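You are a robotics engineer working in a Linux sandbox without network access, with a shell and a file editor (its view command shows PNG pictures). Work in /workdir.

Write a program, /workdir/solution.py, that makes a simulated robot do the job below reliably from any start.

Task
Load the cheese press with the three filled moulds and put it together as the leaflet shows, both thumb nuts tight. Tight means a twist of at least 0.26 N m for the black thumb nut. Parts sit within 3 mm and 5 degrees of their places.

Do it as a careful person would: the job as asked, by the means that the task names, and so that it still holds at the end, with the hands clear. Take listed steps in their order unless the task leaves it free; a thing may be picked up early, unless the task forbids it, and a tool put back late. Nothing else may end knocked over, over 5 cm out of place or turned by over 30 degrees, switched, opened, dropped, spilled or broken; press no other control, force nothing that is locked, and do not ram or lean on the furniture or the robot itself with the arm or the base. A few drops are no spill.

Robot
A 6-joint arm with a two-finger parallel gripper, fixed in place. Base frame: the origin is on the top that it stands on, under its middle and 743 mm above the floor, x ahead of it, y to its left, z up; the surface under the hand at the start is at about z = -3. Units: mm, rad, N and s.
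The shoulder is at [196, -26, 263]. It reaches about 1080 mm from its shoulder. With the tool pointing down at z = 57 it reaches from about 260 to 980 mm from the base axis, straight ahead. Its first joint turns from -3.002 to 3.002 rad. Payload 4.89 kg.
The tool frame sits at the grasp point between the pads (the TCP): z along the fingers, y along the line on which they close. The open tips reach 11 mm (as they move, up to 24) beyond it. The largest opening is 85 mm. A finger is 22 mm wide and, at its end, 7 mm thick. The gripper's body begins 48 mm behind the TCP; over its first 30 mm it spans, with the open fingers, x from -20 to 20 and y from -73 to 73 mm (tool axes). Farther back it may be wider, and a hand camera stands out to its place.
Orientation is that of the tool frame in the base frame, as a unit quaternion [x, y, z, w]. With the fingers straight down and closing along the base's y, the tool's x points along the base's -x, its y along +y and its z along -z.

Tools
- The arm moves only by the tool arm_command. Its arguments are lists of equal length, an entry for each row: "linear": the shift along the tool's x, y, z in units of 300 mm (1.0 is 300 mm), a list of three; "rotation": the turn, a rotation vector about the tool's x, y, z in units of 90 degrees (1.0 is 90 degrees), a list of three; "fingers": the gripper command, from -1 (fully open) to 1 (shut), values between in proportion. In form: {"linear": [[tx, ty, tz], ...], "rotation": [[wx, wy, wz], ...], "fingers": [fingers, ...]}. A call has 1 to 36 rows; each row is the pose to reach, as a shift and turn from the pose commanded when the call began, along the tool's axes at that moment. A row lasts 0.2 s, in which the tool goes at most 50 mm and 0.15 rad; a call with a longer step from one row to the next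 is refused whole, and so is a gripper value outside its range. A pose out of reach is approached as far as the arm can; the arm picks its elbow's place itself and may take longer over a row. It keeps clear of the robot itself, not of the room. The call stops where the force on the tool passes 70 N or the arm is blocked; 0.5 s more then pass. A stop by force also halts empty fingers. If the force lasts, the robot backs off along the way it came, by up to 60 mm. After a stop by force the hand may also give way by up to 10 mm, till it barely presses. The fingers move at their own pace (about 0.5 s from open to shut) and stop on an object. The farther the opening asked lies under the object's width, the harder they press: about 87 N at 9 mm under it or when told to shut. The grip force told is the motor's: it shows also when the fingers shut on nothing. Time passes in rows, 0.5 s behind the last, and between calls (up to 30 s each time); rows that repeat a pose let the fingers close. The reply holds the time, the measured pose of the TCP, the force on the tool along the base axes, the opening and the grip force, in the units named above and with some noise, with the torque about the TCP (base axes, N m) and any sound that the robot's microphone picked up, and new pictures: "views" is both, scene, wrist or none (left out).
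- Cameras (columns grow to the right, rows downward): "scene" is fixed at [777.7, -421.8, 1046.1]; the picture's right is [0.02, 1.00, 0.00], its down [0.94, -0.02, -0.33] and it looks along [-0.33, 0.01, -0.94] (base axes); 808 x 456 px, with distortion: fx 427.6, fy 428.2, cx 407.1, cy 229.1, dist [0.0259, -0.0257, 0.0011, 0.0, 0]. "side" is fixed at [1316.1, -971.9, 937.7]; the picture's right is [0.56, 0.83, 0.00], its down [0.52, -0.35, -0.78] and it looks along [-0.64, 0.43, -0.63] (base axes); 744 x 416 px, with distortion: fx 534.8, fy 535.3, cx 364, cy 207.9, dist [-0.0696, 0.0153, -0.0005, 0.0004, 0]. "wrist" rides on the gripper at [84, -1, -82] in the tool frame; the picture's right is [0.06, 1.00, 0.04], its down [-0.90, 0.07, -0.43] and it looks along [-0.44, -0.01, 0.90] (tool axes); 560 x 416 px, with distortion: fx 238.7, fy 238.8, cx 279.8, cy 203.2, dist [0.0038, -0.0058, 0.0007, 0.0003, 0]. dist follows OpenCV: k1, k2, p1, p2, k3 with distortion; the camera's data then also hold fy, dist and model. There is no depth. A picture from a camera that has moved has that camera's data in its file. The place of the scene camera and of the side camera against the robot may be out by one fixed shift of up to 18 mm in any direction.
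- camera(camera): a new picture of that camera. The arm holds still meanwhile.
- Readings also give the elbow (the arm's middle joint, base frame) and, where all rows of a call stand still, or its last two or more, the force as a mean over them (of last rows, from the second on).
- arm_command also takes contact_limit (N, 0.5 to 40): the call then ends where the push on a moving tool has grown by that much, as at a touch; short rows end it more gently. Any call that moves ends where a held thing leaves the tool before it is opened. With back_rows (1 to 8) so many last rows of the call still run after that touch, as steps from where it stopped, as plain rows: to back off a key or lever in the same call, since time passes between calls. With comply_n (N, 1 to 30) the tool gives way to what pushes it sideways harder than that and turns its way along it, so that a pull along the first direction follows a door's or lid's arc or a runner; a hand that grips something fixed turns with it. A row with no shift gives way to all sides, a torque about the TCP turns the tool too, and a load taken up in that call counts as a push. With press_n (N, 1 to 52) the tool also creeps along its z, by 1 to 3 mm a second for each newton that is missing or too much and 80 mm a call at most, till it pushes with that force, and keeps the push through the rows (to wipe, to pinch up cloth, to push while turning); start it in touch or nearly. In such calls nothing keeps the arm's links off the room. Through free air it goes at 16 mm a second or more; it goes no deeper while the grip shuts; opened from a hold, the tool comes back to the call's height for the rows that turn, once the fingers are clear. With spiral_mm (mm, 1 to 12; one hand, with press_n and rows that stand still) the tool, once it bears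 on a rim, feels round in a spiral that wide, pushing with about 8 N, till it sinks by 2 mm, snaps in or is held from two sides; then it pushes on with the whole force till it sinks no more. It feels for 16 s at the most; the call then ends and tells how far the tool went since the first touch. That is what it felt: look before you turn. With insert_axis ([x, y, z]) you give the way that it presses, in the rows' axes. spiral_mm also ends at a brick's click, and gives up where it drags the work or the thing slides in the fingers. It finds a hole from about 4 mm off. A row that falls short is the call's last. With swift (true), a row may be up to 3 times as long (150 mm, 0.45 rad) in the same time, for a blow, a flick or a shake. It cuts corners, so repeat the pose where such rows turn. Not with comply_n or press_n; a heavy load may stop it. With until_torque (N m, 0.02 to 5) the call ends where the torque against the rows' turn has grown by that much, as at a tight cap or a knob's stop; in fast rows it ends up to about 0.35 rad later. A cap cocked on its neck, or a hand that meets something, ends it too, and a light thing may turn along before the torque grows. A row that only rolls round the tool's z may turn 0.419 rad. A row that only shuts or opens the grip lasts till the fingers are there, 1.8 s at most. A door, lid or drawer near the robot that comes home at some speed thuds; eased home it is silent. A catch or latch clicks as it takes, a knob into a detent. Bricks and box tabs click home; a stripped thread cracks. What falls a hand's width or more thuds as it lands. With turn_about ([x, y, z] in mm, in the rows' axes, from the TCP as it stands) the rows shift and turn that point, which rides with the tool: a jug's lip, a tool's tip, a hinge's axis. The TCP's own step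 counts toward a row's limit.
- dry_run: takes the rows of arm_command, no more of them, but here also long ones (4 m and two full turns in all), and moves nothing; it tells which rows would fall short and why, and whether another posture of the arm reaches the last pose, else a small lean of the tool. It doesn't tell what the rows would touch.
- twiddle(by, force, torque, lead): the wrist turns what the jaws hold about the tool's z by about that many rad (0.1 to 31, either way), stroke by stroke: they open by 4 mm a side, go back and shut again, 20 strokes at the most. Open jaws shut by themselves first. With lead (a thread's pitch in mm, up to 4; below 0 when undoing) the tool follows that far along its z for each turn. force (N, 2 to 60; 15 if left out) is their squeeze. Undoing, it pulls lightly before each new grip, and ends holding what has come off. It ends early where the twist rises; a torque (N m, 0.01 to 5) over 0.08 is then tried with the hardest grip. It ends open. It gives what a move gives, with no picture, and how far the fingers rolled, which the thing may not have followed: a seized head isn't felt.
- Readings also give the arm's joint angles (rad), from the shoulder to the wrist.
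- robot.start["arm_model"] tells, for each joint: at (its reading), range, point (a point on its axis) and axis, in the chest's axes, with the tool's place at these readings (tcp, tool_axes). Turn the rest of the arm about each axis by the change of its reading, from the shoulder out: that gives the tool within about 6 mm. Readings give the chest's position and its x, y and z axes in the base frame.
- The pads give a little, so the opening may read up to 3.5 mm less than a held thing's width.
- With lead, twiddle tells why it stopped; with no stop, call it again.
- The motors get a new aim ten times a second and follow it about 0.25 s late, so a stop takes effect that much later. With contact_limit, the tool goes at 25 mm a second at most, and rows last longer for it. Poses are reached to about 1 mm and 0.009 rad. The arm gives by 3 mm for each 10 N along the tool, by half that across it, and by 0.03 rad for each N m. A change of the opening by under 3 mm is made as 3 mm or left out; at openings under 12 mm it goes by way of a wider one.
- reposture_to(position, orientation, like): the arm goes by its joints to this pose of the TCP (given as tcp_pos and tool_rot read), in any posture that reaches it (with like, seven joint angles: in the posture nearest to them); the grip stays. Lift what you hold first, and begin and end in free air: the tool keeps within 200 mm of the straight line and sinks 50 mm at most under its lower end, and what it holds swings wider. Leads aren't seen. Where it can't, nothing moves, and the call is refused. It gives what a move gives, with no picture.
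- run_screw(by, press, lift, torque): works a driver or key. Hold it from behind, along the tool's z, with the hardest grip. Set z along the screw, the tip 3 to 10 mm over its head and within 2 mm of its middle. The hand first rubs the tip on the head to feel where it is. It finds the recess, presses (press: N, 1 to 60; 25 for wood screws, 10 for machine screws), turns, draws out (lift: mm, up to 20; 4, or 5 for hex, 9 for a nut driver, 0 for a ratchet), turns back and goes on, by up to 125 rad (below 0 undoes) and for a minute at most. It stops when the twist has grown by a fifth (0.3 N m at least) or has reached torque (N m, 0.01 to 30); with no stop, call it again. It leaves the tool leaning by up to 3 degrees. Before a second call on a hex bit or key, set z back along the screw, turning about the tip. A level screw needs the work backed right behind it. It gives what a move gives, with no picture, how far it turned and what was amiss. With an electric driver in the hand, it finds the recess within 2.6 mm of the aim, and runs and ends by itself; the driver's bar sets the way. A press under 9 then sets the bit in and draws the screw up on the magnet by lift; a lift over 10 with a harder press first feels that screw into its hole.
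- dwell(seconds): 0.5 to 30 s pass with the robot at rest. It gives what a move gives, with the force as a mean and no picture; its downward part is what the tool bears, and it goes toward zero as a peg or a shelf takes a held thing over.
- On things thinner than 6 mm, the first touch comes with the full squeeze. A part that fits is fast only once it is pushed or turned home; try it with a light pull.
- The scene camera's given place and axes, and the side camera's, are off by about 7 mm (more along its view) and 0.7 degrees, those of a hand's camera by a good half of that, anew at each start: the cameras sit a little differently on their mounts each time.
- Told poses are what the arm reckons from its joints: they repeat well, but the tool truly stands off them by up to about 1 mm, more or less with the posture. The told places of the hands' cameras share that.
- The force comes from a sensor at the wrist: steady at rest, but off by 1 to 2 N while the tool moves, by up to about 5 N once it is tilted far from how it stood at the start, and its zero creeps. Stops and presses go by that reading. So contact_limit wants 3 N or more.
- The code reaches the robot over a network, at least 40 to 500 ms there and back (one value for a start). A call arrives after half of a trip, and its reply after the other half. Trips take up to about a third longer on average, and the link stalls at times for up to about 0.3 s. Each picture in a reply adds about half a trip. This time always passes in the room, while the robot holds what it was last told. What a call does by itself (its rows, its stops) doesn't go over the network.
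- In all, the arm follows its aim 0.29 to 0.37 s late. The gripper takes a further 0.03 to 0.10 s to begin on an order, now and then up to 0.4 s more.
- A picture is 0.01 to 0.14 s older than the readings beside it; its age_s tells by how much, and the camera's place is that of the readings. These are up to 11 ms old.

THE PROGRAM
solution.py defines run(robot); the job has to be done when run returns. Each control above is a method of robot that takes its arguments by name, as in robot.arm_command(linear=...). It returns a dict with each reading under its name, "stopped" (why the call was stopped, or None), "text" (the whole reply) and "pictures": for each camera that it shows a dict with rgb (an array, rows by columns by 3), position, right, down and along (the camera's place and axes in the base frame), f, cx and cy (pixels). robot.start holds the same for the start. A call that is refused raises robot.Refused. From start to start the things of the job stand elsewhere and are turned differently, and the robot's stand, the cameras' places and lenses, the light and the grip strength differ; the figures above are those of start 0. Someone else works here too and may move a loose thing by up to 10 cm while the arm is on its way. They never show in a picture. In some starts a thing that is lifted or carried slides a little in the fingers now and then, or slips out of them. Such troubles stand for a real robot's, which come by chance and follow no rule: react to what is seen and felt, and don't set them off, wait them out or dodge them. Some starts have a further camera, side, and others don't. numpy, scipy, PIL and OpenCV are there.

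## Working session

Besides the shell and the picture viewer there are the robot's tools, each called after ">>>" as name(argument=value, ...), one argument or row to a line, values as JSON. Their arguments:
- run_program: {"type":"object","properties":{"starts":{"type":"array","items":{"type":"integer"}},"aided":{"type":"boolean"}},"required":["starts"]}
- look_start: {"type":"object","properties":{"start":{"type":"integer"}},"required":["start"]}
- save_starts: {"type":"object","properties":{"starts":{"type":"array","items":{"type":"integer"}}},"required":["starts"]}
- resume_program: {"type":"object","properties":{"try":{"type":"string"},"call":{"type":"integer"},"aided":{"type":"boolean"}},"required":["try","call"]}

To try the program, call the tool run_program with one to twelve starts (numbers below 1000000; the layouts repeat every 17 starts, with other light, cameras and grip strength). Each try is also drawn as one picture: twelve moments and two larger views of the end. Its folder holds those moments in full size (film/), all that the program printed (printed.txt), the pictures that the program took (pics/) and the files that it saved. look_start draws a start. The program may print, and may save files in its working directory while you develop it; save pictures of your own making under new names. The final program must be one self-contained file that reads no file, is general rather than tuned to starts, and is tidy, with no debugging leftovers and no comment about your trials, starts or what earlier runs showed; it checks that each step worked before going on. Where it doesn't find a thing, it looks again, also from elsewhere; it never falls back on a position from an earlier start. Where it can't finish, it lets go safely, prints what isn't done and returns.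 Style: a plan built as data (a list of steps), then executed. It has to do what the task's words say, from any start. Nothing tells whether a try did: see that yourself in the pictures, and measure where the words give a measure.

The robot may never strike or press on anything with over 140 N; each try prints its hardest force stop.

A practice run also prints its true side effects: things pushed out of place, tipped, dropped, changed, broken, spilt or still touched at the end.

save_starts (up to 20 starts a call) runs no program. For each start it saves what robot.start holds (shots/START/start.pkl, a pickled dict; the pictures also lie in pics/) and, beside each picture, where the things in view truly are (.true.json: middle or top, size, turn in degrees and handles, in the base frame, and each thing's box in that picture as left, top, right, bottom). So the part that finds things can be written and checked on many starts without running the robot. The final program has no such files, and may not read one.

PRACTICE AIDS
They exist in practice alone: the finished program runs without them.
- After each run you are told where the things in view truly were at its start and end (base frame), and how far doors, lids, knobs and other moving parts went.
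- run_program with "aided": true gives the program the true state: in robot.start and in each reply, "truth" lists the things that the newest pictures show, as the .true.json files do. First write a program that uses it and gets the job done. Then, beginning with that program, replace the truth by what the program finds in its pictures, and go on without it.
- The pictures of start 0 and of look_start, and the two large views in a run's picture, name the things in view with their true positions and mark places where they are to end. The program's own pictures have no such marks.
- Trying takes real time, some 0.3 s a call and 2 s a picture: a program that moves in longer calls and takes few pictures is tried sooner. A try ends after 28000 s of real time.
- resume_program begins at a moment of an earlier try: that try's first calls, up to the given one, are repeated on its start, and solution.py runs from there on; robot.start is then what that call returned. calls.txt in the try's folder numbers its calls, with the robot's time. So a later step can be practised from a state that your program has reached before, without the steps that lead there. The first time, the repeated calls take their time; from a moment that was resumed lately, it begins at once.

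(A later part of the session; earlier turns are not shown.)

```bash
cd /workdir; cat > tmp/show.py <<'E'
import pickle,sys,numpy as np,cv2
L=pickle.load(open(sys.argv[1]+'/log.pkl','rb'))
idx=eval(sys.argv[2]); sc=float(sys.argv[3]) if len(sys.argv)>3 else 1.4; nc=int(sys.argv[4]) if len(sys.argv)>4 else 2
ims=[]
for i in idx:
    p=list(L[i]['pictures'].values())[0]
    im=cv2.resize(p['rgb'],(int(560*sc),int(416*sc)),interpolation=cv2.INTER_CUBIC).copy()
    cv2.putText(im,f"{i} {L[i]['tag']}",(5,20),0,0.6,(255,255,0),2); ims.append(im)
while len(ims)%nc: ims.append(ims[0]*0)
cv2.imwrite('tmp/o.png',np.vstack([np.hstack(ims[i:i+nc]) for i in range(0,len(ims),nc)])[...,::-1])
E
python3 tmp/show.py runs/003_start0 "[1,2,5,6,7,8]"; cp tmp/o.png tmp/o1.png; python3 tmp/show.py runs/003_start0 "[9,10,11,12,13,16]"; python3 -c "
import pickle
L=pickle.load(open('runs/003_start0/log.pkl','rb'))
print([(i,l['tag']) for i,l in enumerate(L)]); print(L[0]['text']); print(L[17]['text'])"; cut -c1-400 runs/003_start0/printed.txt | head -12
```

```text
[(0, 'over'), (1, 'base1'), (2, 'base2'), (3, 'hand'), (4, 'hand'), (5, 'base3'), (6, 'leaf'), (7, 'leaf2'), (8, 'leaf3'), (9, 'board'), (10, 'board2'), (11, 'block'), (12, 'spring'), (13, 'nut'), (14, 'nut'), (15, 'tray'), (16, 'tray2'), (17, 'hand'), (18, 'hand'), (19, 'hand'), (20, 'hand'), (21, 'hand'), (22, 'hand')]
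taken
taken
/workdir/runs/003_start0 3.13.15 (main, Aug  5 2026, 12:25:43) [GCC 15.3.0] 4.12.0 1.16.1 2.3.5 2 ['Refused', 'start']
over wrist 2.4 [420.3, -429.7, 330.0] [ 420. -430.  330.] [0.002 0.004 0.   ] [-1.114, 0.162, 0.0, 1.693, 1.854, 1.573, -1.114] [0.5, -0.3, 0.1]
{'stopped': None, 'text': 'taken', 'time': 2.4, 'tcp_pos': [420.3, -429.7, 330.0], 'tool_rot': [0.0, 1.0, 0.001, -0.002], 'wrist_force': [0.5, -0.3, 0.1], 'moment': [0.04, 0.07, 0.01], 'opening': 85.2, 'gripper_force': 0.1, 'joint angles': [-1.114, 0.162, 0.0, 1.693, 1.854, 1.573, -1.114], 'elbow': [97.2, -59.0, 682.0], "joints allow a turn about the tool's z of": [4.189, -1.92], 'chest position':
{'position': array([ 336.7, -430.8,  412.7]), 'right': array([-0.0647,  0.9972, -0.0375]), 'down': array([0.898 , 0.0744, 0.4336]), 'along': array([ 0.4352, -0.0056, -0.9003]), 'f': 238.7, 'cx': 279.8, 'cy': 203.2, 'fy': 238.8, 'dist': array([ 0.0038, -0.0058,  0.0007,  0.0003,  0.    ]), 'model': 'radial', 'age_s': 0.022}
base1 wrist 4.5 [534.4, -467.5, 200.4] [ 534. -468.  200.] [ 0.0042 -0.0015 -0.0045] [-0.983, 0.517, 0.0, 1.56, 2.073, 1.567, -1.206] [0.6, -0.8, 0.0]
base2 wrist 7.8 [534.4, -467.7, 200.2] [ 534. -468.  200.] [-0.0025 -0.0031  0.0013] [-0.981, 0.515, 0.0, 1.566, 2.084, 1.571, 0.361] [0.2, 0.3, 0.0]
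hand side 7.8 [534.4, -467.7, 200.2] [ 534. -468.  200.] [-0.0025 -0.0031  0.0013] [-0.981, 0.515, 0.0, 1.566, 2.084, 1.571, 0.361] [0.2, 0.3, 0.0]
hand scene 7.8 [534.4, -467.7, 200.2] [ 534. -468.  200.] [-0.0025 -0.0031  0.0013] [-0.981, 0.515, 0.0, 1.566, 2.084, 1.571, 0.361] [0.2, 0.3, 0.0]
base3 wrist 9.7 [534.2, -467.9, 100.2] [ 534. -468.  100.] [0.     0.     0.0013] [-0.981, 0.653, 0.0, 1.639, 2.29, 1.571, 0.361] [0.1, -0.2, 1.0]
leaf wrist 14.4 [400.5, -420.0, 259.8] [ 400. -420.  260.] [-0.0015  0.0019  0.0026] [-0.995, 0.279, 0.0, 1.74, 1.881, 1.894, 1.993] [0.9, 1.1, -0.5]
leaf2 wrist 16.1 [360.3, -520.2, 200.4] [ 360. -520.  200.] [0.0005 0.0021 0.0022] [-1.136, 0.457, 0.0, 1.672, 2.033, 1.909, 1.843] [0.7, 1.0, 0.0]
leaf3 wrist 18.1 [329.5, -339.8, 199.8] [ 330. -340.  200.] [-0.0031  0.0018  0.0049] [-1.03, 0.127, 0.0, 2.119, 2.119, 1.899, 1.955] [1.1, 0.9, -0.3]
```

View /workdir/tmp/o1.png

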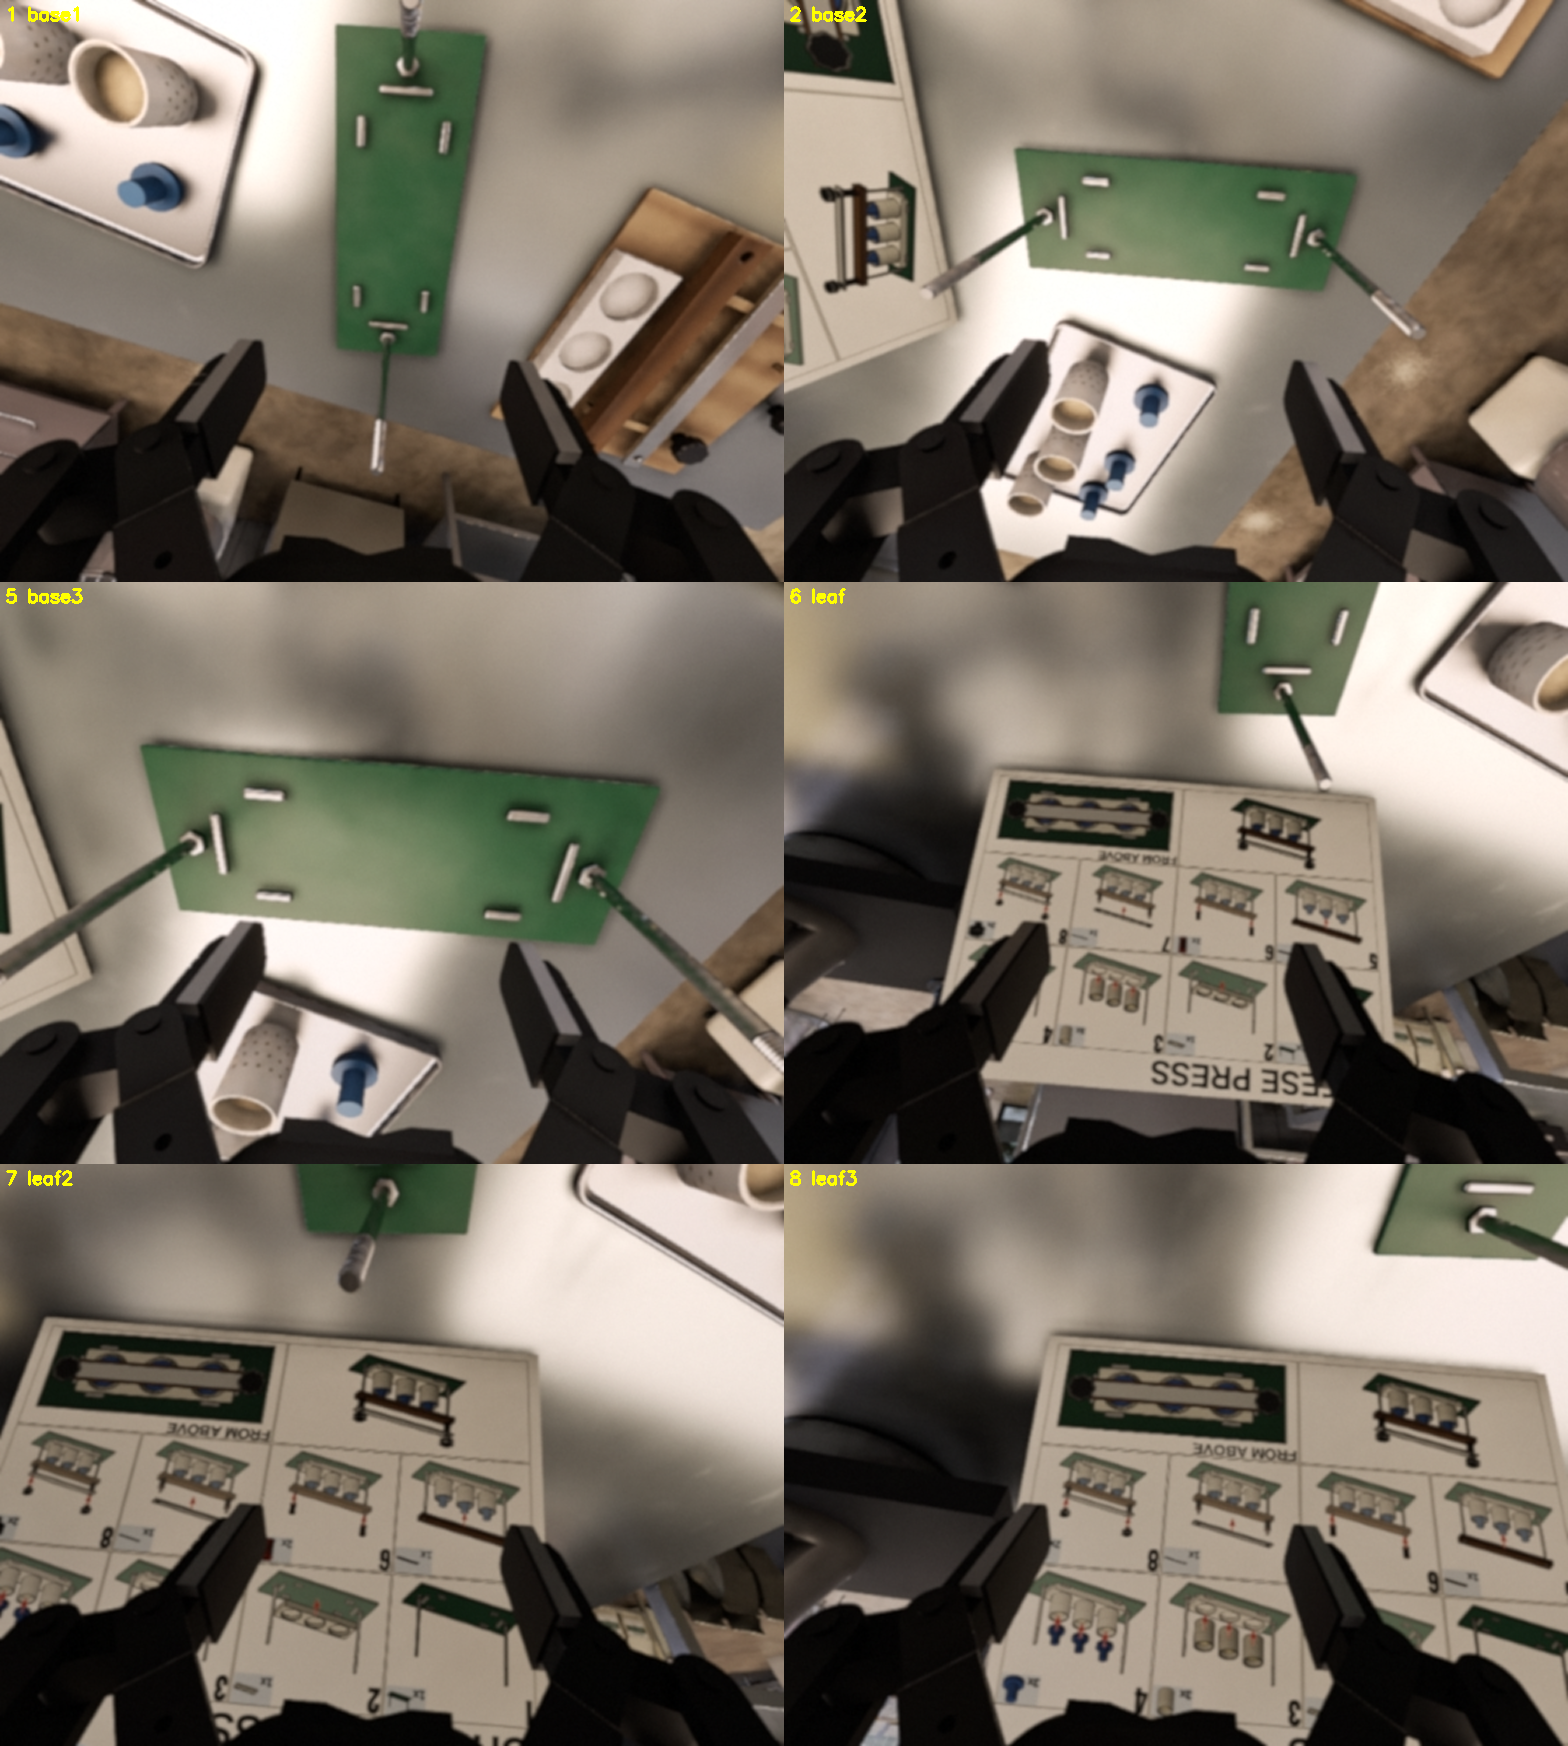

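View /workdir/tmp/o.png

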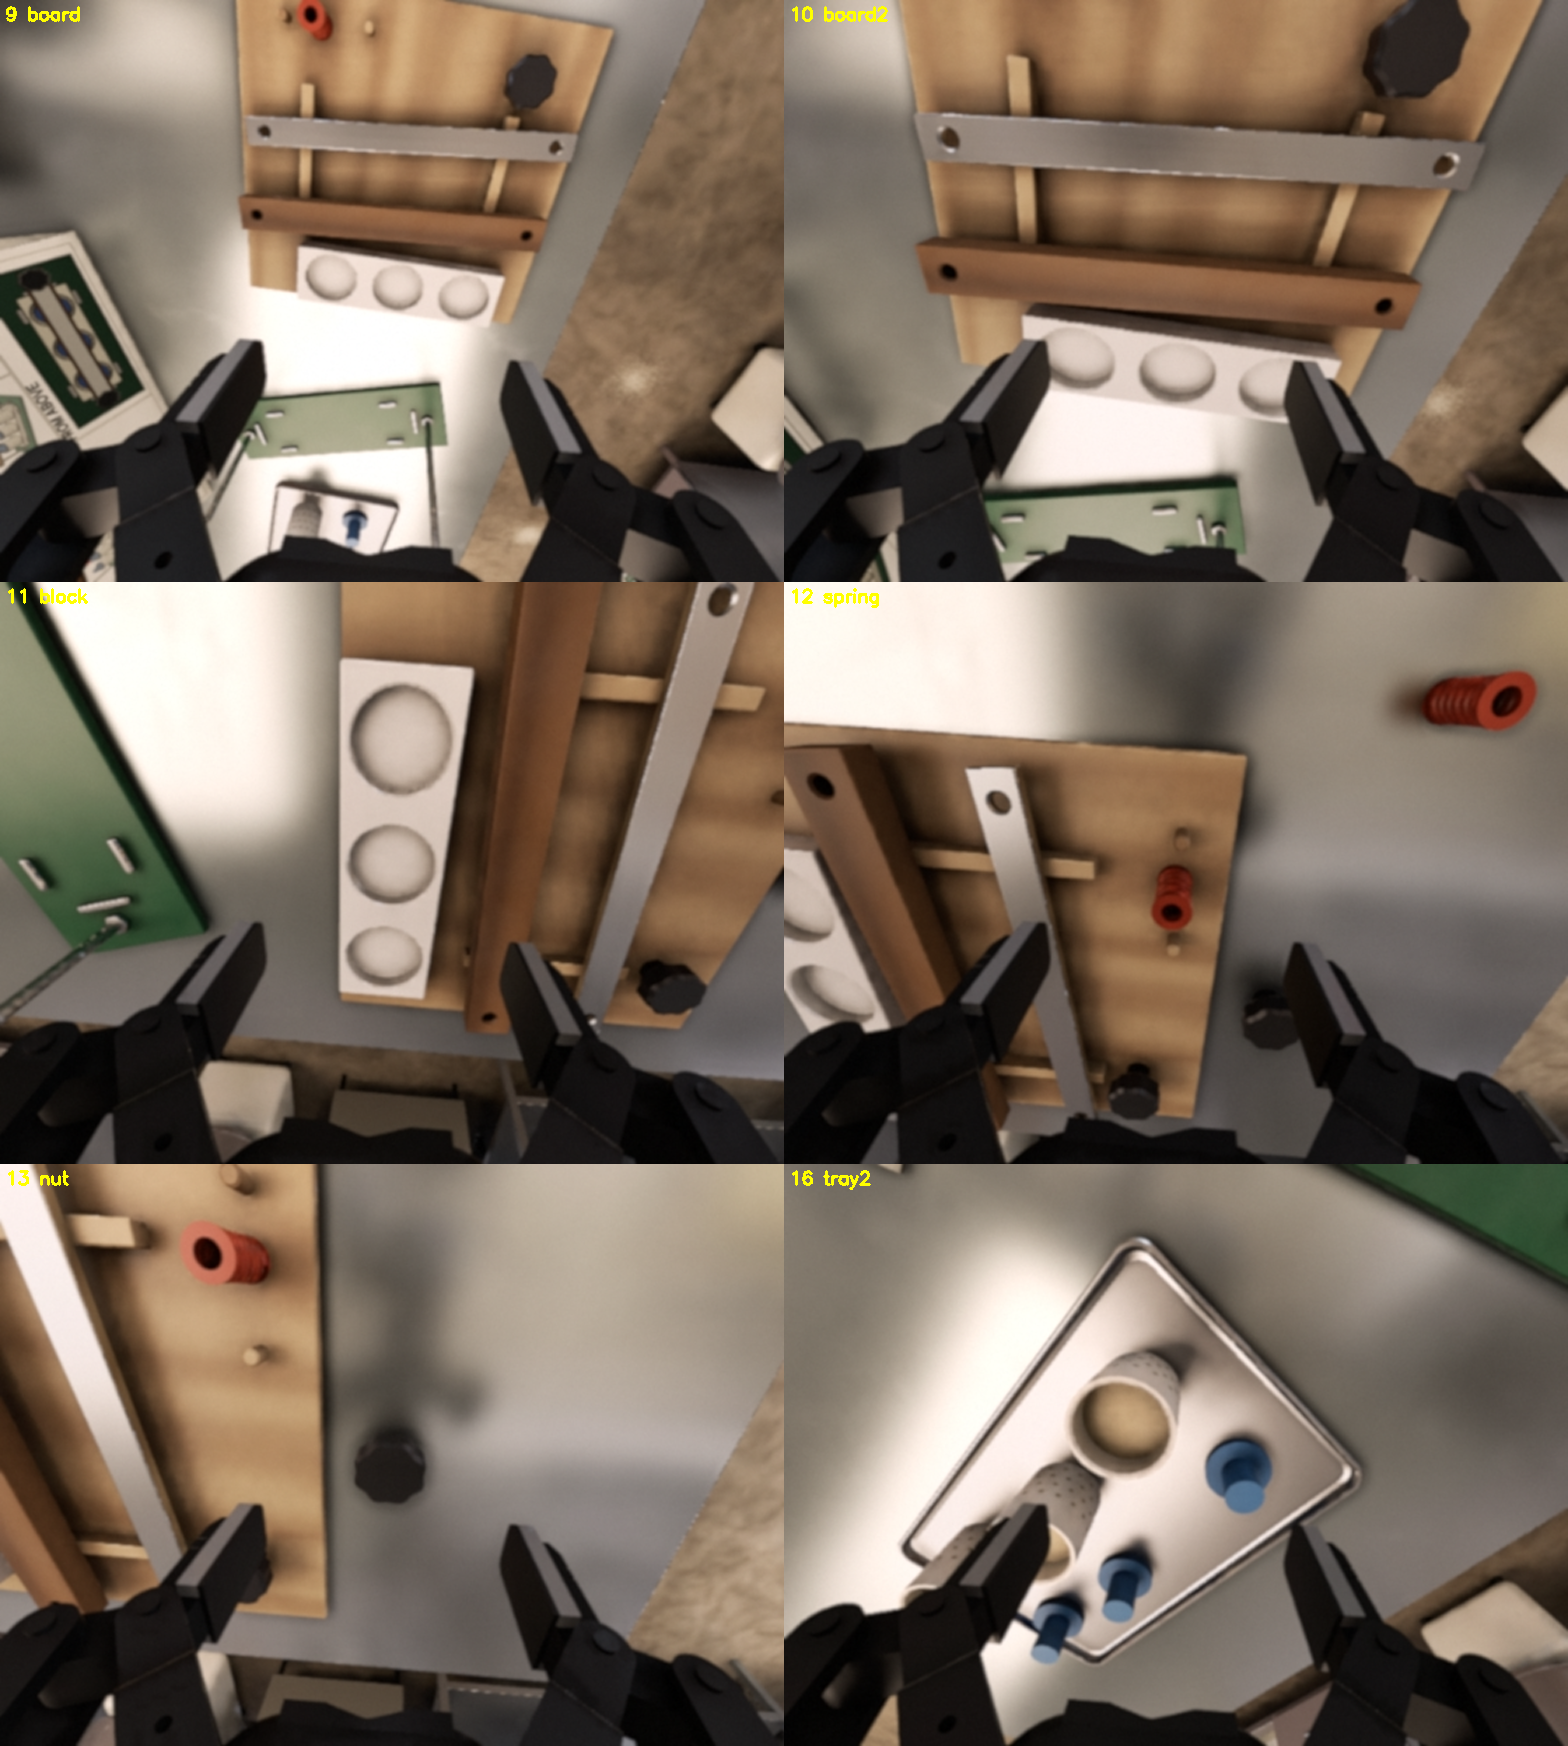

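```bash
cd /workdir; cat > tmp/h.py <<'E'
import pickle,sys,numpy as np,cv2
from scipy.spatial.transform import Rotation as Rot
L=pickle.load(open('runs/003_start0/log.pkl','rb'))
def proj(p,X):
    R=np.array([p['right'],p['down'],p['along']]); K=np.array([[p['f'],0,p['cx']],[0,p['fy'],p['cy']],[0,0,1]])
    return cv2.projectPoints((np.array(X,float)-p['position'])@R.T,np.zeros(3),np.zeros(3),K,p['dist'])[0][:,0]
ims=[]
for i in [17,18,19,20,21,22]:
    p=list(L[i]['pictures'].values())[0]; R=Rot.from_quat(L[i]['tool_rot']).as_matrix(); t=np.array(L[i]['tcp_pos'])
    pts=np.array([[20,0,-70],[0,0,0],[84,-1,-82],[104,0,-82],[64,0,-82],[84,20,-82],[84,-20,-82],[84,45,-82],[84,-45,-82]])@R.T+t
    u=proj(p,pts); h=130 if i%2==0 else 90; k=520/(2*h)
    M=np.array([[k,0,-k*(u[0,0]-h)],[0,k,-k*(u[0,1]-h)]])
    im=cv2.warpAffine((255*(p['rgb']/255)**0.55).astype(np.uint8),M,(520,520),flags=cv2.INTER_CUBIC)
    for q in u[1:]: cv2.circle(im,tuple(np.int32(M@[*q,1])),2,(255,0,0),-1)
    ims.append(im)
cv2.imwrite('tmp/o.png',np.vstack([np.hstack(ims[0::2]),np.hstack(ims[1::2])])[...,::-1])
E
python3 tmp/h.py
```

```text
(no output)
```

View /workdir/tmp/o.png

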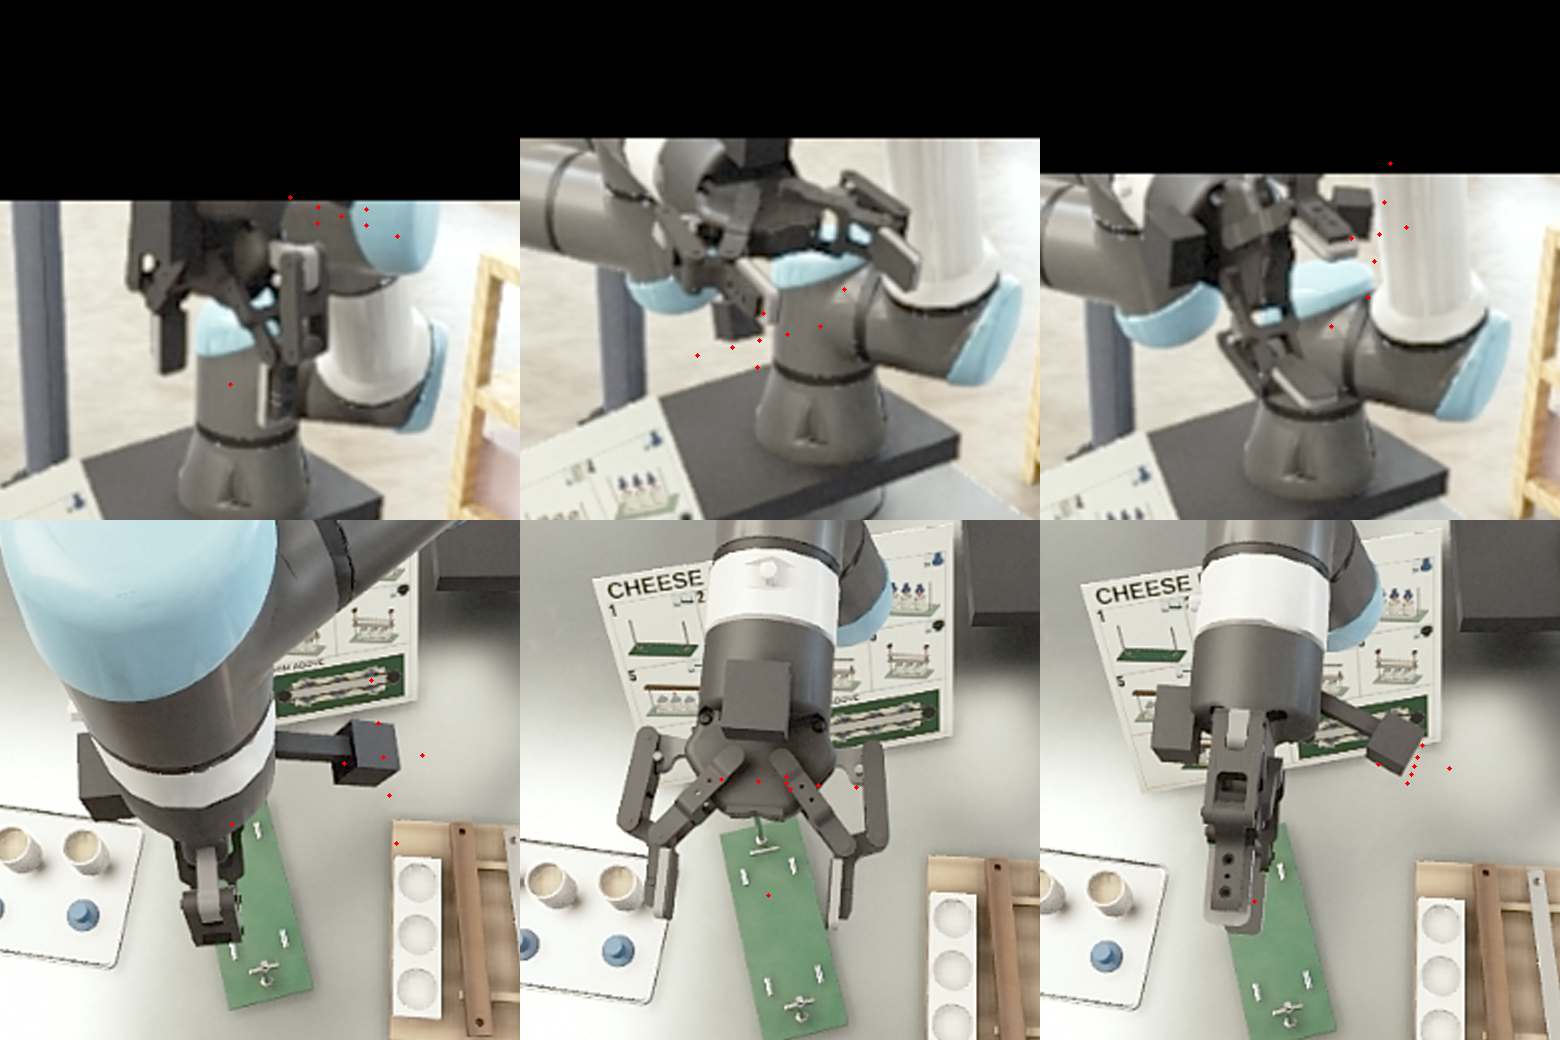

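```bash
cd /workdir; cat > tmp/ortho.py <<'E'
import pickle,sys,numpy as np,cv2
L=pickle.load(open('runs/003_start0/log.pkl','rb'))
def proj(p,X):
    R=np.array([p['right'],p['down'],p['along']]); K=np.array([[p['f'],0,p['cx']],[0,p['fy'],p['cy']],[0,0,1]])
    return cv2.projectPoints((np.array(X,float)-p['position'])@R.T,np.zeros(3),np.zeros(3),K,p['dist'])[0][:,0]
s=0.934
def ortho(i,c,yaw,z,w=160,h=65,k=5):
    p=L[i]['pictures']['wrist']; u,v=np.meshgrid(np.arange(-w*k,w*k)/k*s,-np.arange(-h*k,h*k)/k*s); a=np.radians(yaw)
    X=np.stack([c[0]+u*np.cos(a)-v*np.sin(a),c[1]+u*np.sin(a)+v*np.cos(a),z+0*u],-1)
    m=proj(p,X.reshape(-1,3)).reshape(*u.shape,2).astype(np.float32)
    im=cv2.remap(p['rgb'],m,None,cv2.INTER_CUBIC)
    for x in range(-w,w,10):
        for y in range(-(h//10)*10,h,10): cv2.circle(im,((x+w)*k,(y+h)*k),2 if x%50==0 and y%50==0 else 1,(255,0,255),-1)
    return im
cv2.imwrite('tmp/o.png',np.vstack([ortho(5,(534,-468),13,10),ortho(11,(595,-262),-4,21,h=38),ortho(10,(585,-199),0,29,h=22),ortho(10,(594,-132),1,19.3,h=22)])[...,::-1])
def crop(i,x,y,h=50): return cv2.resize((255*(L[i]['pictures']['wrist']['rgb'][max(0,y-h):max(0,y-h)+2*h,x-h:x+h]/255)**0.7).astype(np.uint8),(520,520),interpolation=cv2.INTER_CUBIC)
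cv2.imwrite('tmp/o1.png',np.vstack([np.hstack([crop(7,260,50),crop(14,275,290,70),crop(16,290,185,90)]),np.hstack([crop(8,460,180,65)[::-1,::-1],crop(12,500,85),crop(11,480,285,40)])])[...,::-1])
E
python3 tmp/ortho.py
```

```text
(no output)
```

View /workdir/tmp/o.png

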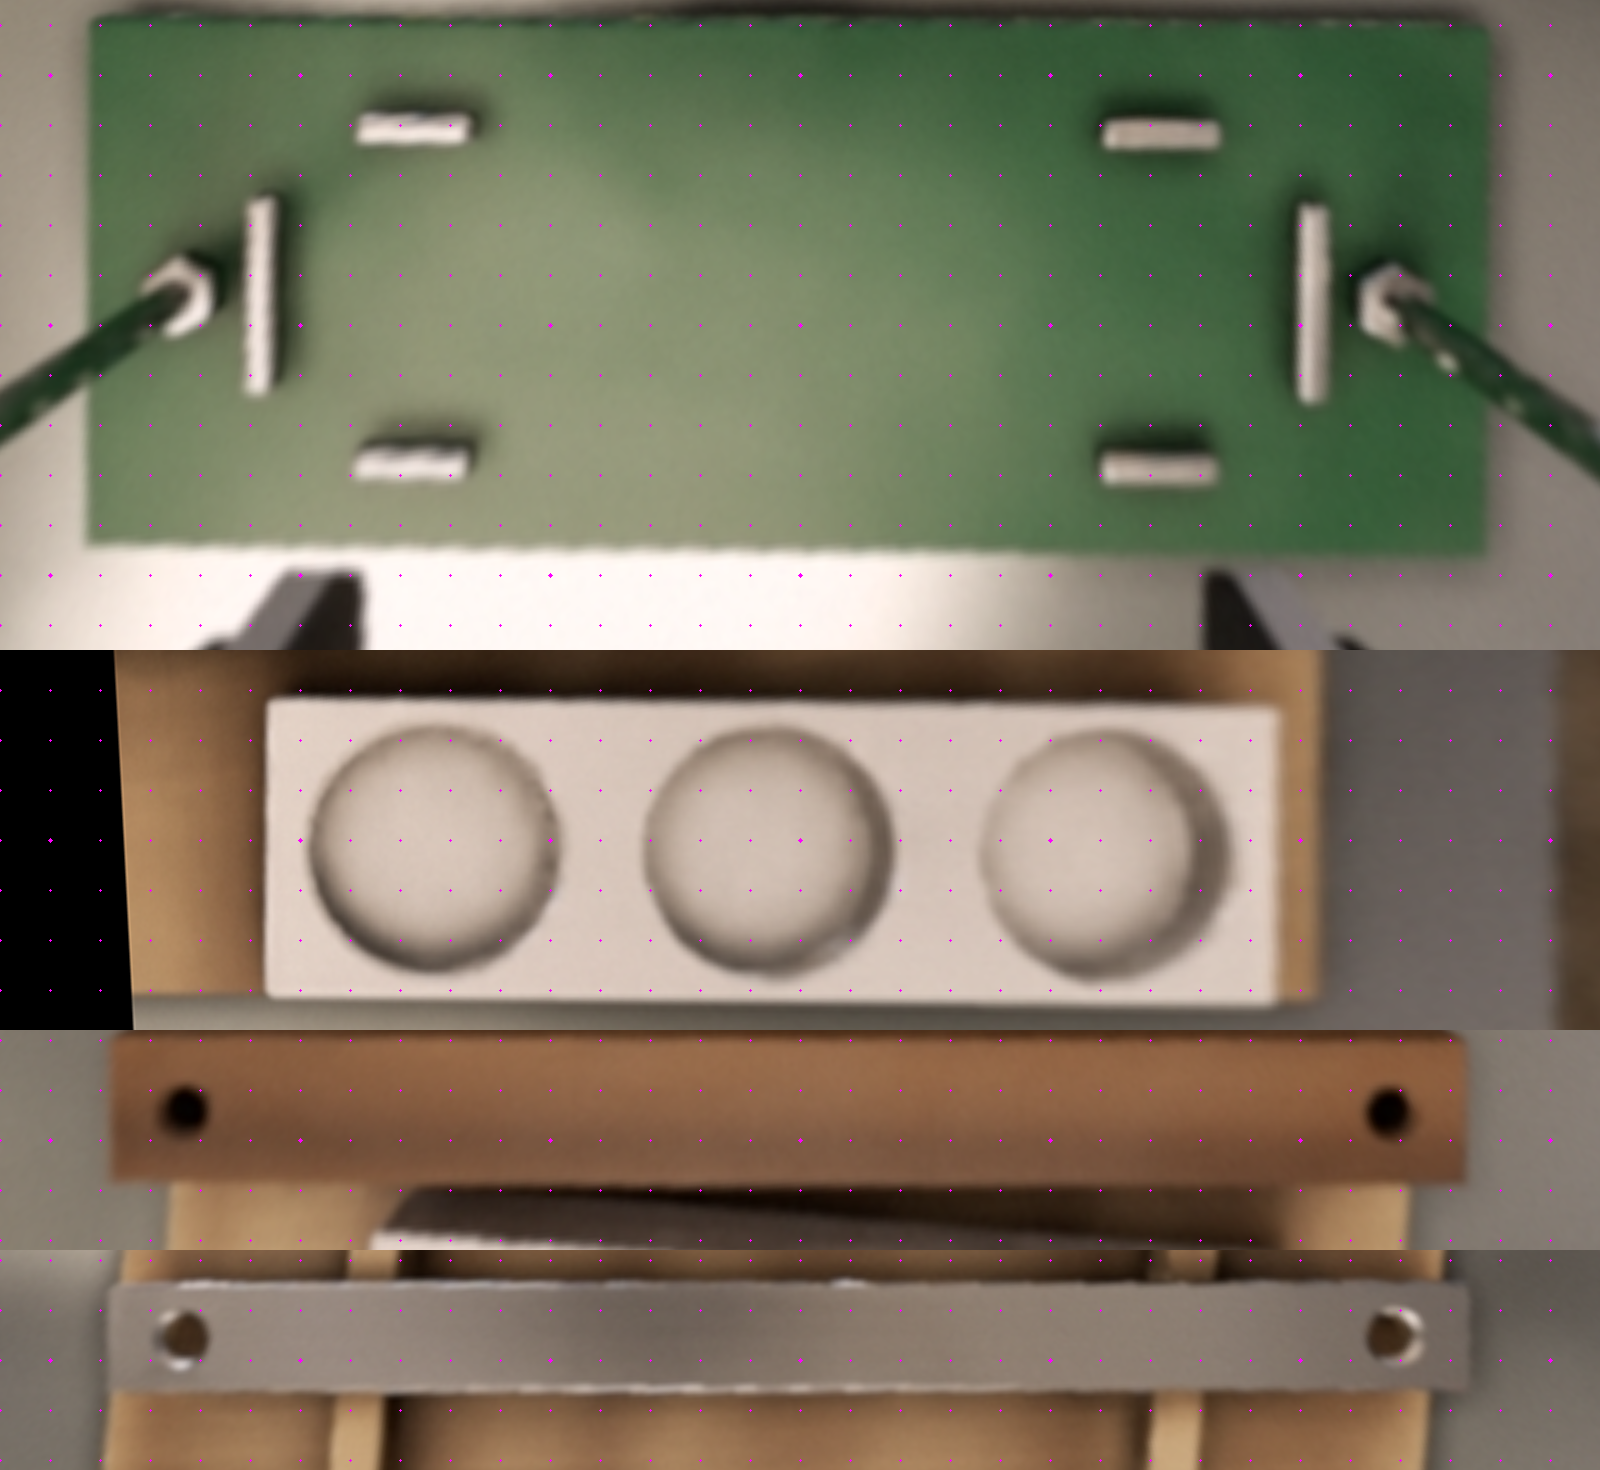

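View /workdir/tmp/o1.png

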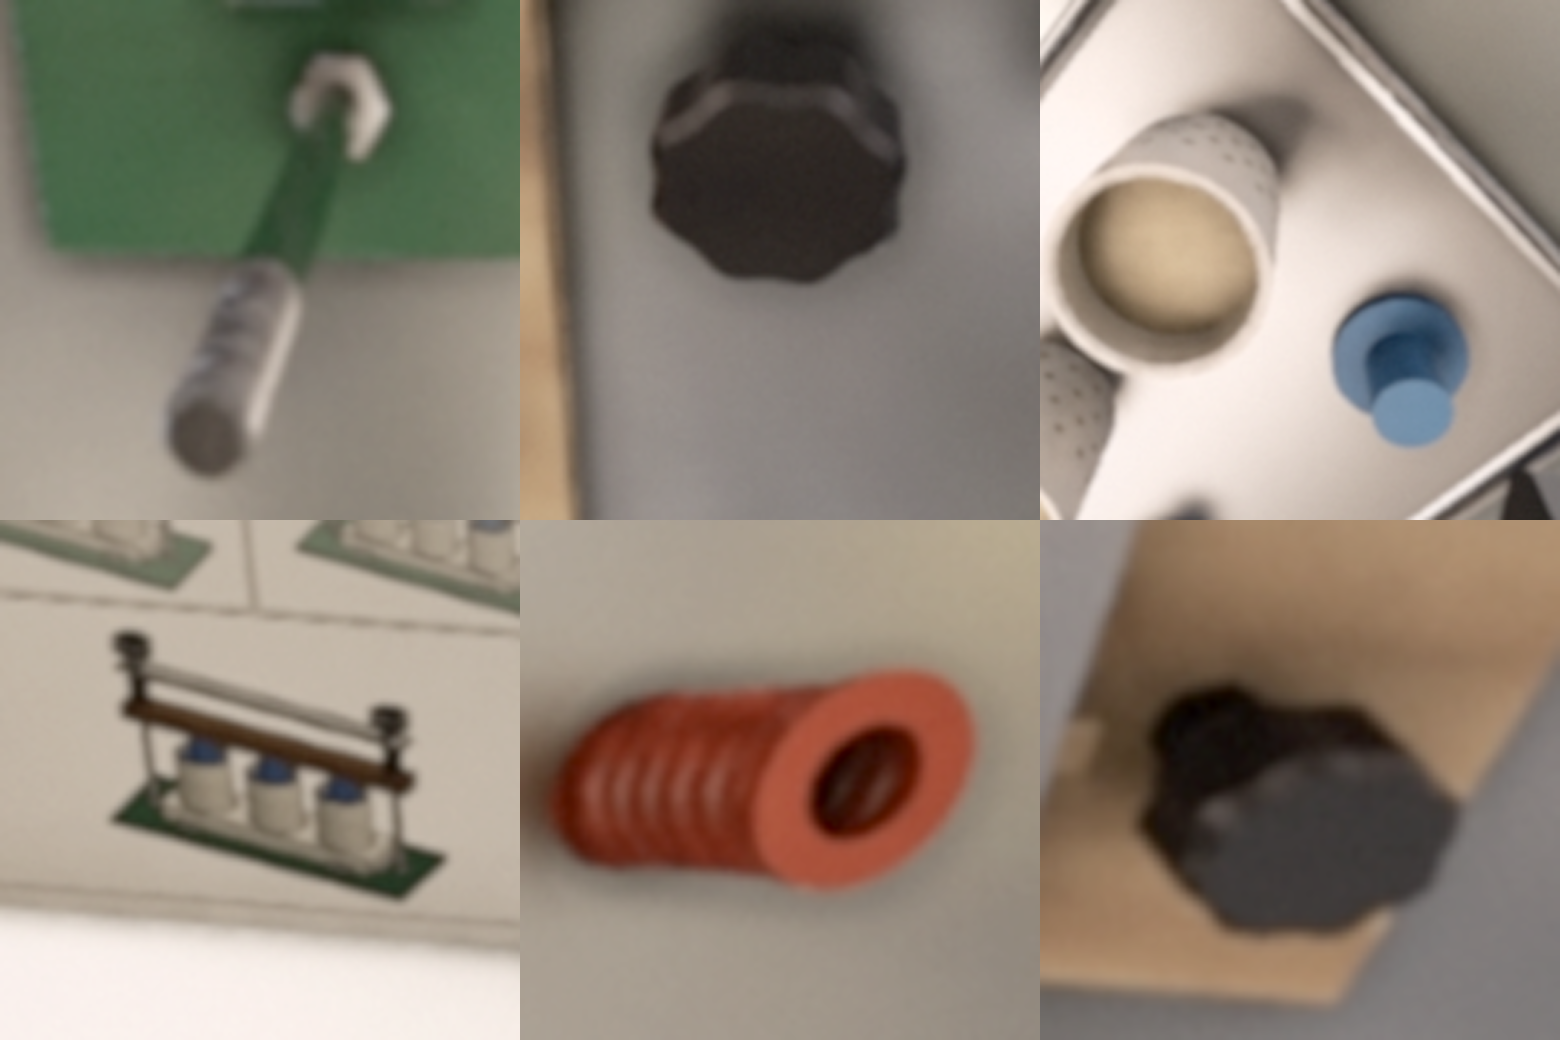

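```bash
cd /workdir; cat > dev/a_head.py <<'E'
"""Loads the cheese press and puts it together in the order of its leaflet.

Lengths are in mm. A pose is a 4 x 4 matrix. A part's own frame has its origin in the middle of its
underside and x along its length. All parts share one scale, which is measured on the press base.
"""
import itertools

import cv2
import numpy as np
from scipy import ndimage
from scipy.spatial.transform import Rotation

UP = np.array([0.0, 0.0, 1.0])


class Trouble(Exception):
    """A step did not work out."""


# ---------------------------------------------------------------------------------------- poses

def pose(at=(0, 0, 0), turn=(0, 0, 0)):
    T = np.eye(4)
    T[:3, :3] = cv2.Rodrigues(np.array(turn, float))[0]
    T[:3, 3] = at
    return T


def upright(at, yaw=0.0):
    return pose(at, (0, 0, yaw))


def hand(at, yaw, lean=0.0):
    """A tool pose with the fingers down and the camera toward yaw; a lean below 0 raises the camera."""
    return upright(at, yaw) @ pose(turn=(0, lean, 0)) @ np.diag([1.0, -1.0, -1.0, 1.0])


def inverse(T):
    out = np.eye(4)
    out[:3, :3] = T[:3, :3].T
    out[:3, 3] = -T[:3, 3] @ T[:3, :3]
    return out


def apply(T, points):
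    return np.asarray(points, float) @ T[:3, :3].T + T[:3, 3]


def shifted(T, by):
    out = T.copy()
    out[:3, 3] += by
    return out


def turn_of(T):
    return Rotation.from_matrix(T[:3, :3]).as_rotvec()


def yaw_of(T):
    return np.arctan2(T[1, 0], T[0, 0])


def tilt_of(T):
    return np.arccos(np.clip(T[2, 2], -1, 1))


def wrap(angle, period=2 * np.pi):
    return (angle + period / 2) % period - period / 2


def norm(v):
    return np.linalg.norm(v, axis=-1)


def unit(v):
    return v / np.maximum(norm(v), 1e-9)[..., None]


def heading(angle):
    return np.stack([np.cos(angle), np.sin(angle), np.zeros_like(angle)], -1)

E
cat > dev/b_arm.py <<'E'

# ------------------------------------------------------------------------------------------ arm

class Linkage:
    """The arm's links and limits in its elbow-up posture, taken from the robot's own model."""

    def __init__(self, start):
        model = start["arm_model"]
        chest = np.array(start["chest position"], float)
        point, axis = np.array(model["point"]) + chest, np.array(model["axis"])
        side = unit(axis[1])
        self.origin = point[0]
        self.upper = norm(np.cross(point[3] - point[1], side))
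        self.fore = norm(np.cross(point[4] - point[3], side))
        self.upper_side, self.fore_side, self.wrist_side = (point[[1, 3, 6]] - point[0]) @ side
        self.wrist = norm(point[6] - point[5])
        self.tool = norm(np.array(model["tcp"]) + chest - point[6])
        self.roll_limit = model["range"][6][1] - 0.08

    def solve(self, T, spare=8.0):
        """The last joint's angle and the links as (end, end, radius), or None out of reach."""
        z = T[:3, 2]
        head = T[:3, 3] - self.tool * z
        out = head - self.origin
        if norm(out[:2]) < self.wrist_side + 100:
            return None
        pan = np.arctan2(out[1], out[0]) - np.arcsin(self.wrist_side / norm(out[:2]))
        ahead, side = heading(pan), heading(pan + np.pi / 2)
        if abs(side @ z) > 0.85:
            return None
        back = unit(np.cross(side, z))
        neck = head + self.wrist * back
        x, y = (neck - self.origin) @ ahead, neck[2] - self.origin[2]
        span = np.hypot(x, y)
        if not 150 < span < self.upper + self.fore - spare:
            return None
        lift = np.arctan2(y, x) + np.arccos((self.upper ** 2 + span ** 2 - self.fore ** 2) / (2 * self.upper * span))
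        elbow = self.origin + self.upper * (np.cos(lift) * ahead + np.sin(lift) * UP)
        wrist = neck - (self.wrist_side - self.fore_side) * side
        links = [(self.origin + self.upper_side * side, elbow + self.upper_side * side, 62),
                 (elbow + self.upper_side * side, elbow + self.fore_side * side, 66),
                 (elbow + self.fore_side * side, wrist, 48), (wrist - 20 * side, neck, 50),
                 (neck + 20 * back, head, 50), (head - 20 * z, T[:3, 3] - 135 * z, 42)]
        return np.arctan2(np.cross(back, T[:3, 0]) @ z, back @ T[:3, 0]), links

    def reaches(self, T, spare=8.0):
        state = self.solve(T, spare)
        return state is not None and abs(state[0]) < self.roll_limit

    def line(self, A, B, step):
        """Poses from A to B, turning the way that the last joint allows; None if there is no such way."""
        swing = np.cross(A[:3, 2], B[:3, 2])
        swing = unit(swing) * np.arctan2(norm(swing), A[:3, 2] @ B[:3, 2])
        roll = turn_of(inverse(pose(turn=swing) @ A) @ B)[2]
        first, last = self.solve(A, 0), self.solve(B, 2)
        if last is None or abs(last[0]) > self.roll_limit + 0.05:
            return None
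        if first is not None:
            roll += 2 * np.pi * np.round((last[0] - first[0] - roll) / (2 * np.pi))
        way = B[:3, 3] - A[:3, 3]
        count = int(np.ceil(max(norm(way) / step, (norm(swing) + abs(roll)) / 0.14, 1)))
        poses = []
        for share in np.arange(1, count + 1) / count:
            T = pose(turn=share * swing) @ A @ pose(turn=(0, 0, share * roll))
            T[:3, 3] = A[:3, 3] + share * way
            poses.append(T)
        return poses


class Arm:
    """Moves the tool and keeps the latest readings."""

    def __init__(self, robot):
        self.robot = robot
        self.linkage = Linkage(robot.start)
        self.fingers = -1.0
        self.note(robot.start)

    def note(self, reply):
        self.reply = reply
        self.T = pose(reply["tcp_pos"], Rotation.from_quat(reply["tool_rot"]).as_rotvec())
        self.force = np.array(reply["wrist_force"], float)
        self.moment = np.array(reply["moment"], float)
        self.opening = reply["opening"]
        return reply

    def follow(self, poses, opening=None, **options):
        """Runs through the poses, a row each. False if the call was stopped."""
        if opening is not None:
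            self.fingers = float(np.clip(1 - opening / 42.5, -1, 1))
        origin = self.T
        for first in range(0, len(poses), 36):
            rows = [inverse(origin) @ T for T in poses[first:first + 36]]
            turns = []
            for row in rows:
                turn = turn_of(row)
                other = turn - 2 * np.pi * unit(turn)
                turns.append(other if turns and norm(other - turns[-1]) < norm(turn - turns[-1]) else turn)
            self.note(self.robot.arm_command(linear=[(row[:3, 3] / 300).tolist() for row in rows],
                                             rotation=[(turn / (np.pi / 2)).tolist() for turn in turns],
                                             fingers=[self.fingers] * len(rows), **options))
            if self.reply["stopped"]:
                return False
            origin = origin @ rows[-1]
        return True

    def move(self, *goals, step=40.0, **options):
        poses = [self.T]
        for goal in goals:
            leg = self.linkage.line(poses[-1], goal, step)
            if leg is None:
                raise Trouble("a pose is out of reach")
            poses += leg
        return self.follow(poses[1:], **options)

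    def shift(self, by, step=40.0, **options):
        count = int(np.ceil(max(norm(np.asarray(by, float)) / step, 1)))
        return self.follow([shifted(self.T, np.multiply(by, k / count)) for k in range(1, count + 1)], **options)

    def rest(self, rows=2, **options):
        return self.follow([self.T] * rows, **options)

E
cat > dev/e2.py <<'E'
import pickle
def run(robot):
    arm=Arm(robot); log=[]; d=np.radians
    truth={}
    for t in robot.start['truth']: truth.setdefault(t['name'],[]).append(t)
    def shot(tag,cam='wrist'):
        r=dict(arm.reply); r.update(robot.camera(camera=cam)); r['tag']=tag; log.append(r)
        for t in r.get('truth',[]):
            if not any(norm(np.array(t['centre'])-u['centre'])<8 for u in truth.setdefault(t['name'],[])): truth[t['name']].append(t); print('new',tag,t)
    def go(*T,**k):
        if not arm.move(*T,**k): print('STOP',arm.reply['stopped']); raise Trouble('stop')
    try:
        b=truth['cheese press base'][0]; c=np.array([*b['centre'][:2],0]); y=d(b['yaw'])
        go(shifted(arm.T,[0,0,330-arm.T[2,3]]))
        V=[hand(c+[0,0,235]-heading(y+k*np.pi/2)*o,y+k*np.pi/2,l) for k,o,l in [(0,-10,d(12)),(1,50,d(-22)),(2,-10,d(12)),(3,50,d(-22))]]
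        V=[next(W for W in (T@pose(turn=(0,0,e)) for e in (0,.3,-.3)) if arm.linkage.reaches(W)) for T in V]
        order=sorted(range(4),key=lambda k:arm.linkage.solve(V[k])[0])
        go(shifted(V[order[0]],[0,0,95]))
        for k in order:
            go(V[k]); shot('cal')
        for k in order[::-1]:
            if k%2:
                T=next(W for W in (hand(c+[0,0,235],y+k*np.pi/2+e) for e in (0,.2,-.2,.4)) if arm.linkage.reaches(W))
                go(T,shifted(T,[0,0,-135])); shot('cal'); go(T)
        for name,n in [('white drip block',1),('wooden press bar',1),('steel top bar',1),('red spring',2),('black thumb nut',2),('filled cheese mould',2),('blue follower',2)]:
            for t in list(truth.get(name,[]))[:n]:
                p=np.array([*t['centre'][:2],t['foot_top_z'][1]]); out=np.arctan2(p[1],p[0]-60)
                yaws=[d(t['yaw']),d(t['yaw'])+np.pi] if n==1 else [out+d(e) for e in (60,-70,30,-40,15,-25)]
                if n==1: yaws.sort(key=lambda a:-np.cos(a-out))
                C=[hand(p+[0,0,55],a,d(l)) for l in (0,-10,-20,-30,-40,-50) for a in yaws]
                C=[T for T in C if arm.linkage.reaches(T) and arm.linkage.reaches(T@pose((-30,0,-90)))]
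                if not C: print('unreachable',t); continue
                T=C[0]; H=T@pose((-30,0,-90)); print(name,np.degrees(tilt_of(T)).round())
                U=shifted(H,[0,0,250-H[2,3]])
                while not arm.linkage.reaches(U): U=shifted(U,-heading(out)*10)
                go(U,H); shot('far '+name); go(T); shot('near '+name); go(H,U)
        shot('scene','scene')
    finally:
        pickle.dump(log,open('log.pkl','wb')); pickle.dump(truth,open('truth.pkl','wb'))
E
cat dev/a_head.py dev/b_arm.py dev/e2.py > solution.py
cat > tmp/reach.py <<'E'
import pickle,json
exec(open('dev/a_head.py').read()+open('dev/b_arm.py').read())
for s in range(17):
    d=pickle.load(open(f'shots/{s}/start.pkl','rb')); L=Linkage(d)
    if s==0: print(vars(L)); print(L.solve(hand(d['tcp_pos'],np.pi)),d['joint angles'],d['elbow'])
    seen={}
    for c in ['scene','side','wrist']:
        for t in json.load(open(f'shots/{s}/pics/000_{c}.true.json'))['things']: seen[(t['name'],tuple(t['centre']))]=t
    o=[]
    for t in seen.values():
        if 'leaf' in t['name'] or 'base' in t['name']: continue
        p=[*t['centre'][:2],t['foot_top_z'][1]]
        l=next((l for l in range(0,70,5) if any(L.reaches(hand(p,a,-np.radians(l))) for a in np.arange(0,6.28,.1))),None)
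        if l!=0:o.append((t['name'].split()[-1],l))
    print(s,o)
E
python3 tmp/reach.py
```

```text
{'origin': array([6.01e+01, 2.00e-01, 2.63e+02]), 'upper': np.float64(425.07735366160585), 'fore': np.float64(392.0761915544465), 'upper_side': np.float64(137.99079495034118), 'fore_side': np.float64(6.991812496102213), 'wrist_side': np.float64(134.00767946958766), 'wrist': np.float64(141.42294721861794), 'tool': np.float64(142.00007042251775), 'roll_limit': 2.97433}
(np.float64(-1.7614425340605524), [(array([195.59067609, -25.94834956, 263.        ]), array([206.12666173,  28.64506997, 684.42532926]), 62), (array([206.12666173,  28.64506997, 684.42532926]), array([ 77.5011204 ,  53.46851698, 684.42532926]), 66), (array([ 77.5011204 ,  53.46851698, 684.42532926]), array([  16.0841279 , -264.77068265,  463.80007042]), 48), (array([  -3.55351186, -260.98081397,  463.80007042]), array([ 140.79871988, -288.83935542,  463.80007042]), 50), (array([ 144.58858856, -269.20171566,  463.80007042]), array([ 114.        , -427.7       ,  463.80007042]), 50), (array([ 114.        , -427.7       ,  483.80007042]), array([ 114. , -427.7,  456.8]), 42)]) [-1.761, -0.15, 0.0, 2.03, 1.88, 1.571, -1.761] [79.1, 61.1, 683.1]
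0 [('follower', 10)]
1 []
2 [('mould', 15), ('spring', 10)]
3 []
4 []
5 [('follower', None)]
6 [('mould', 20)]
7 []
8 [('mould', None)]
9 [('follower', 5)]
10 [('follower', 20)]
11 []
12 []
13 []
14 [('follower', None)]
15 []
16 [('follower', 15)]
```

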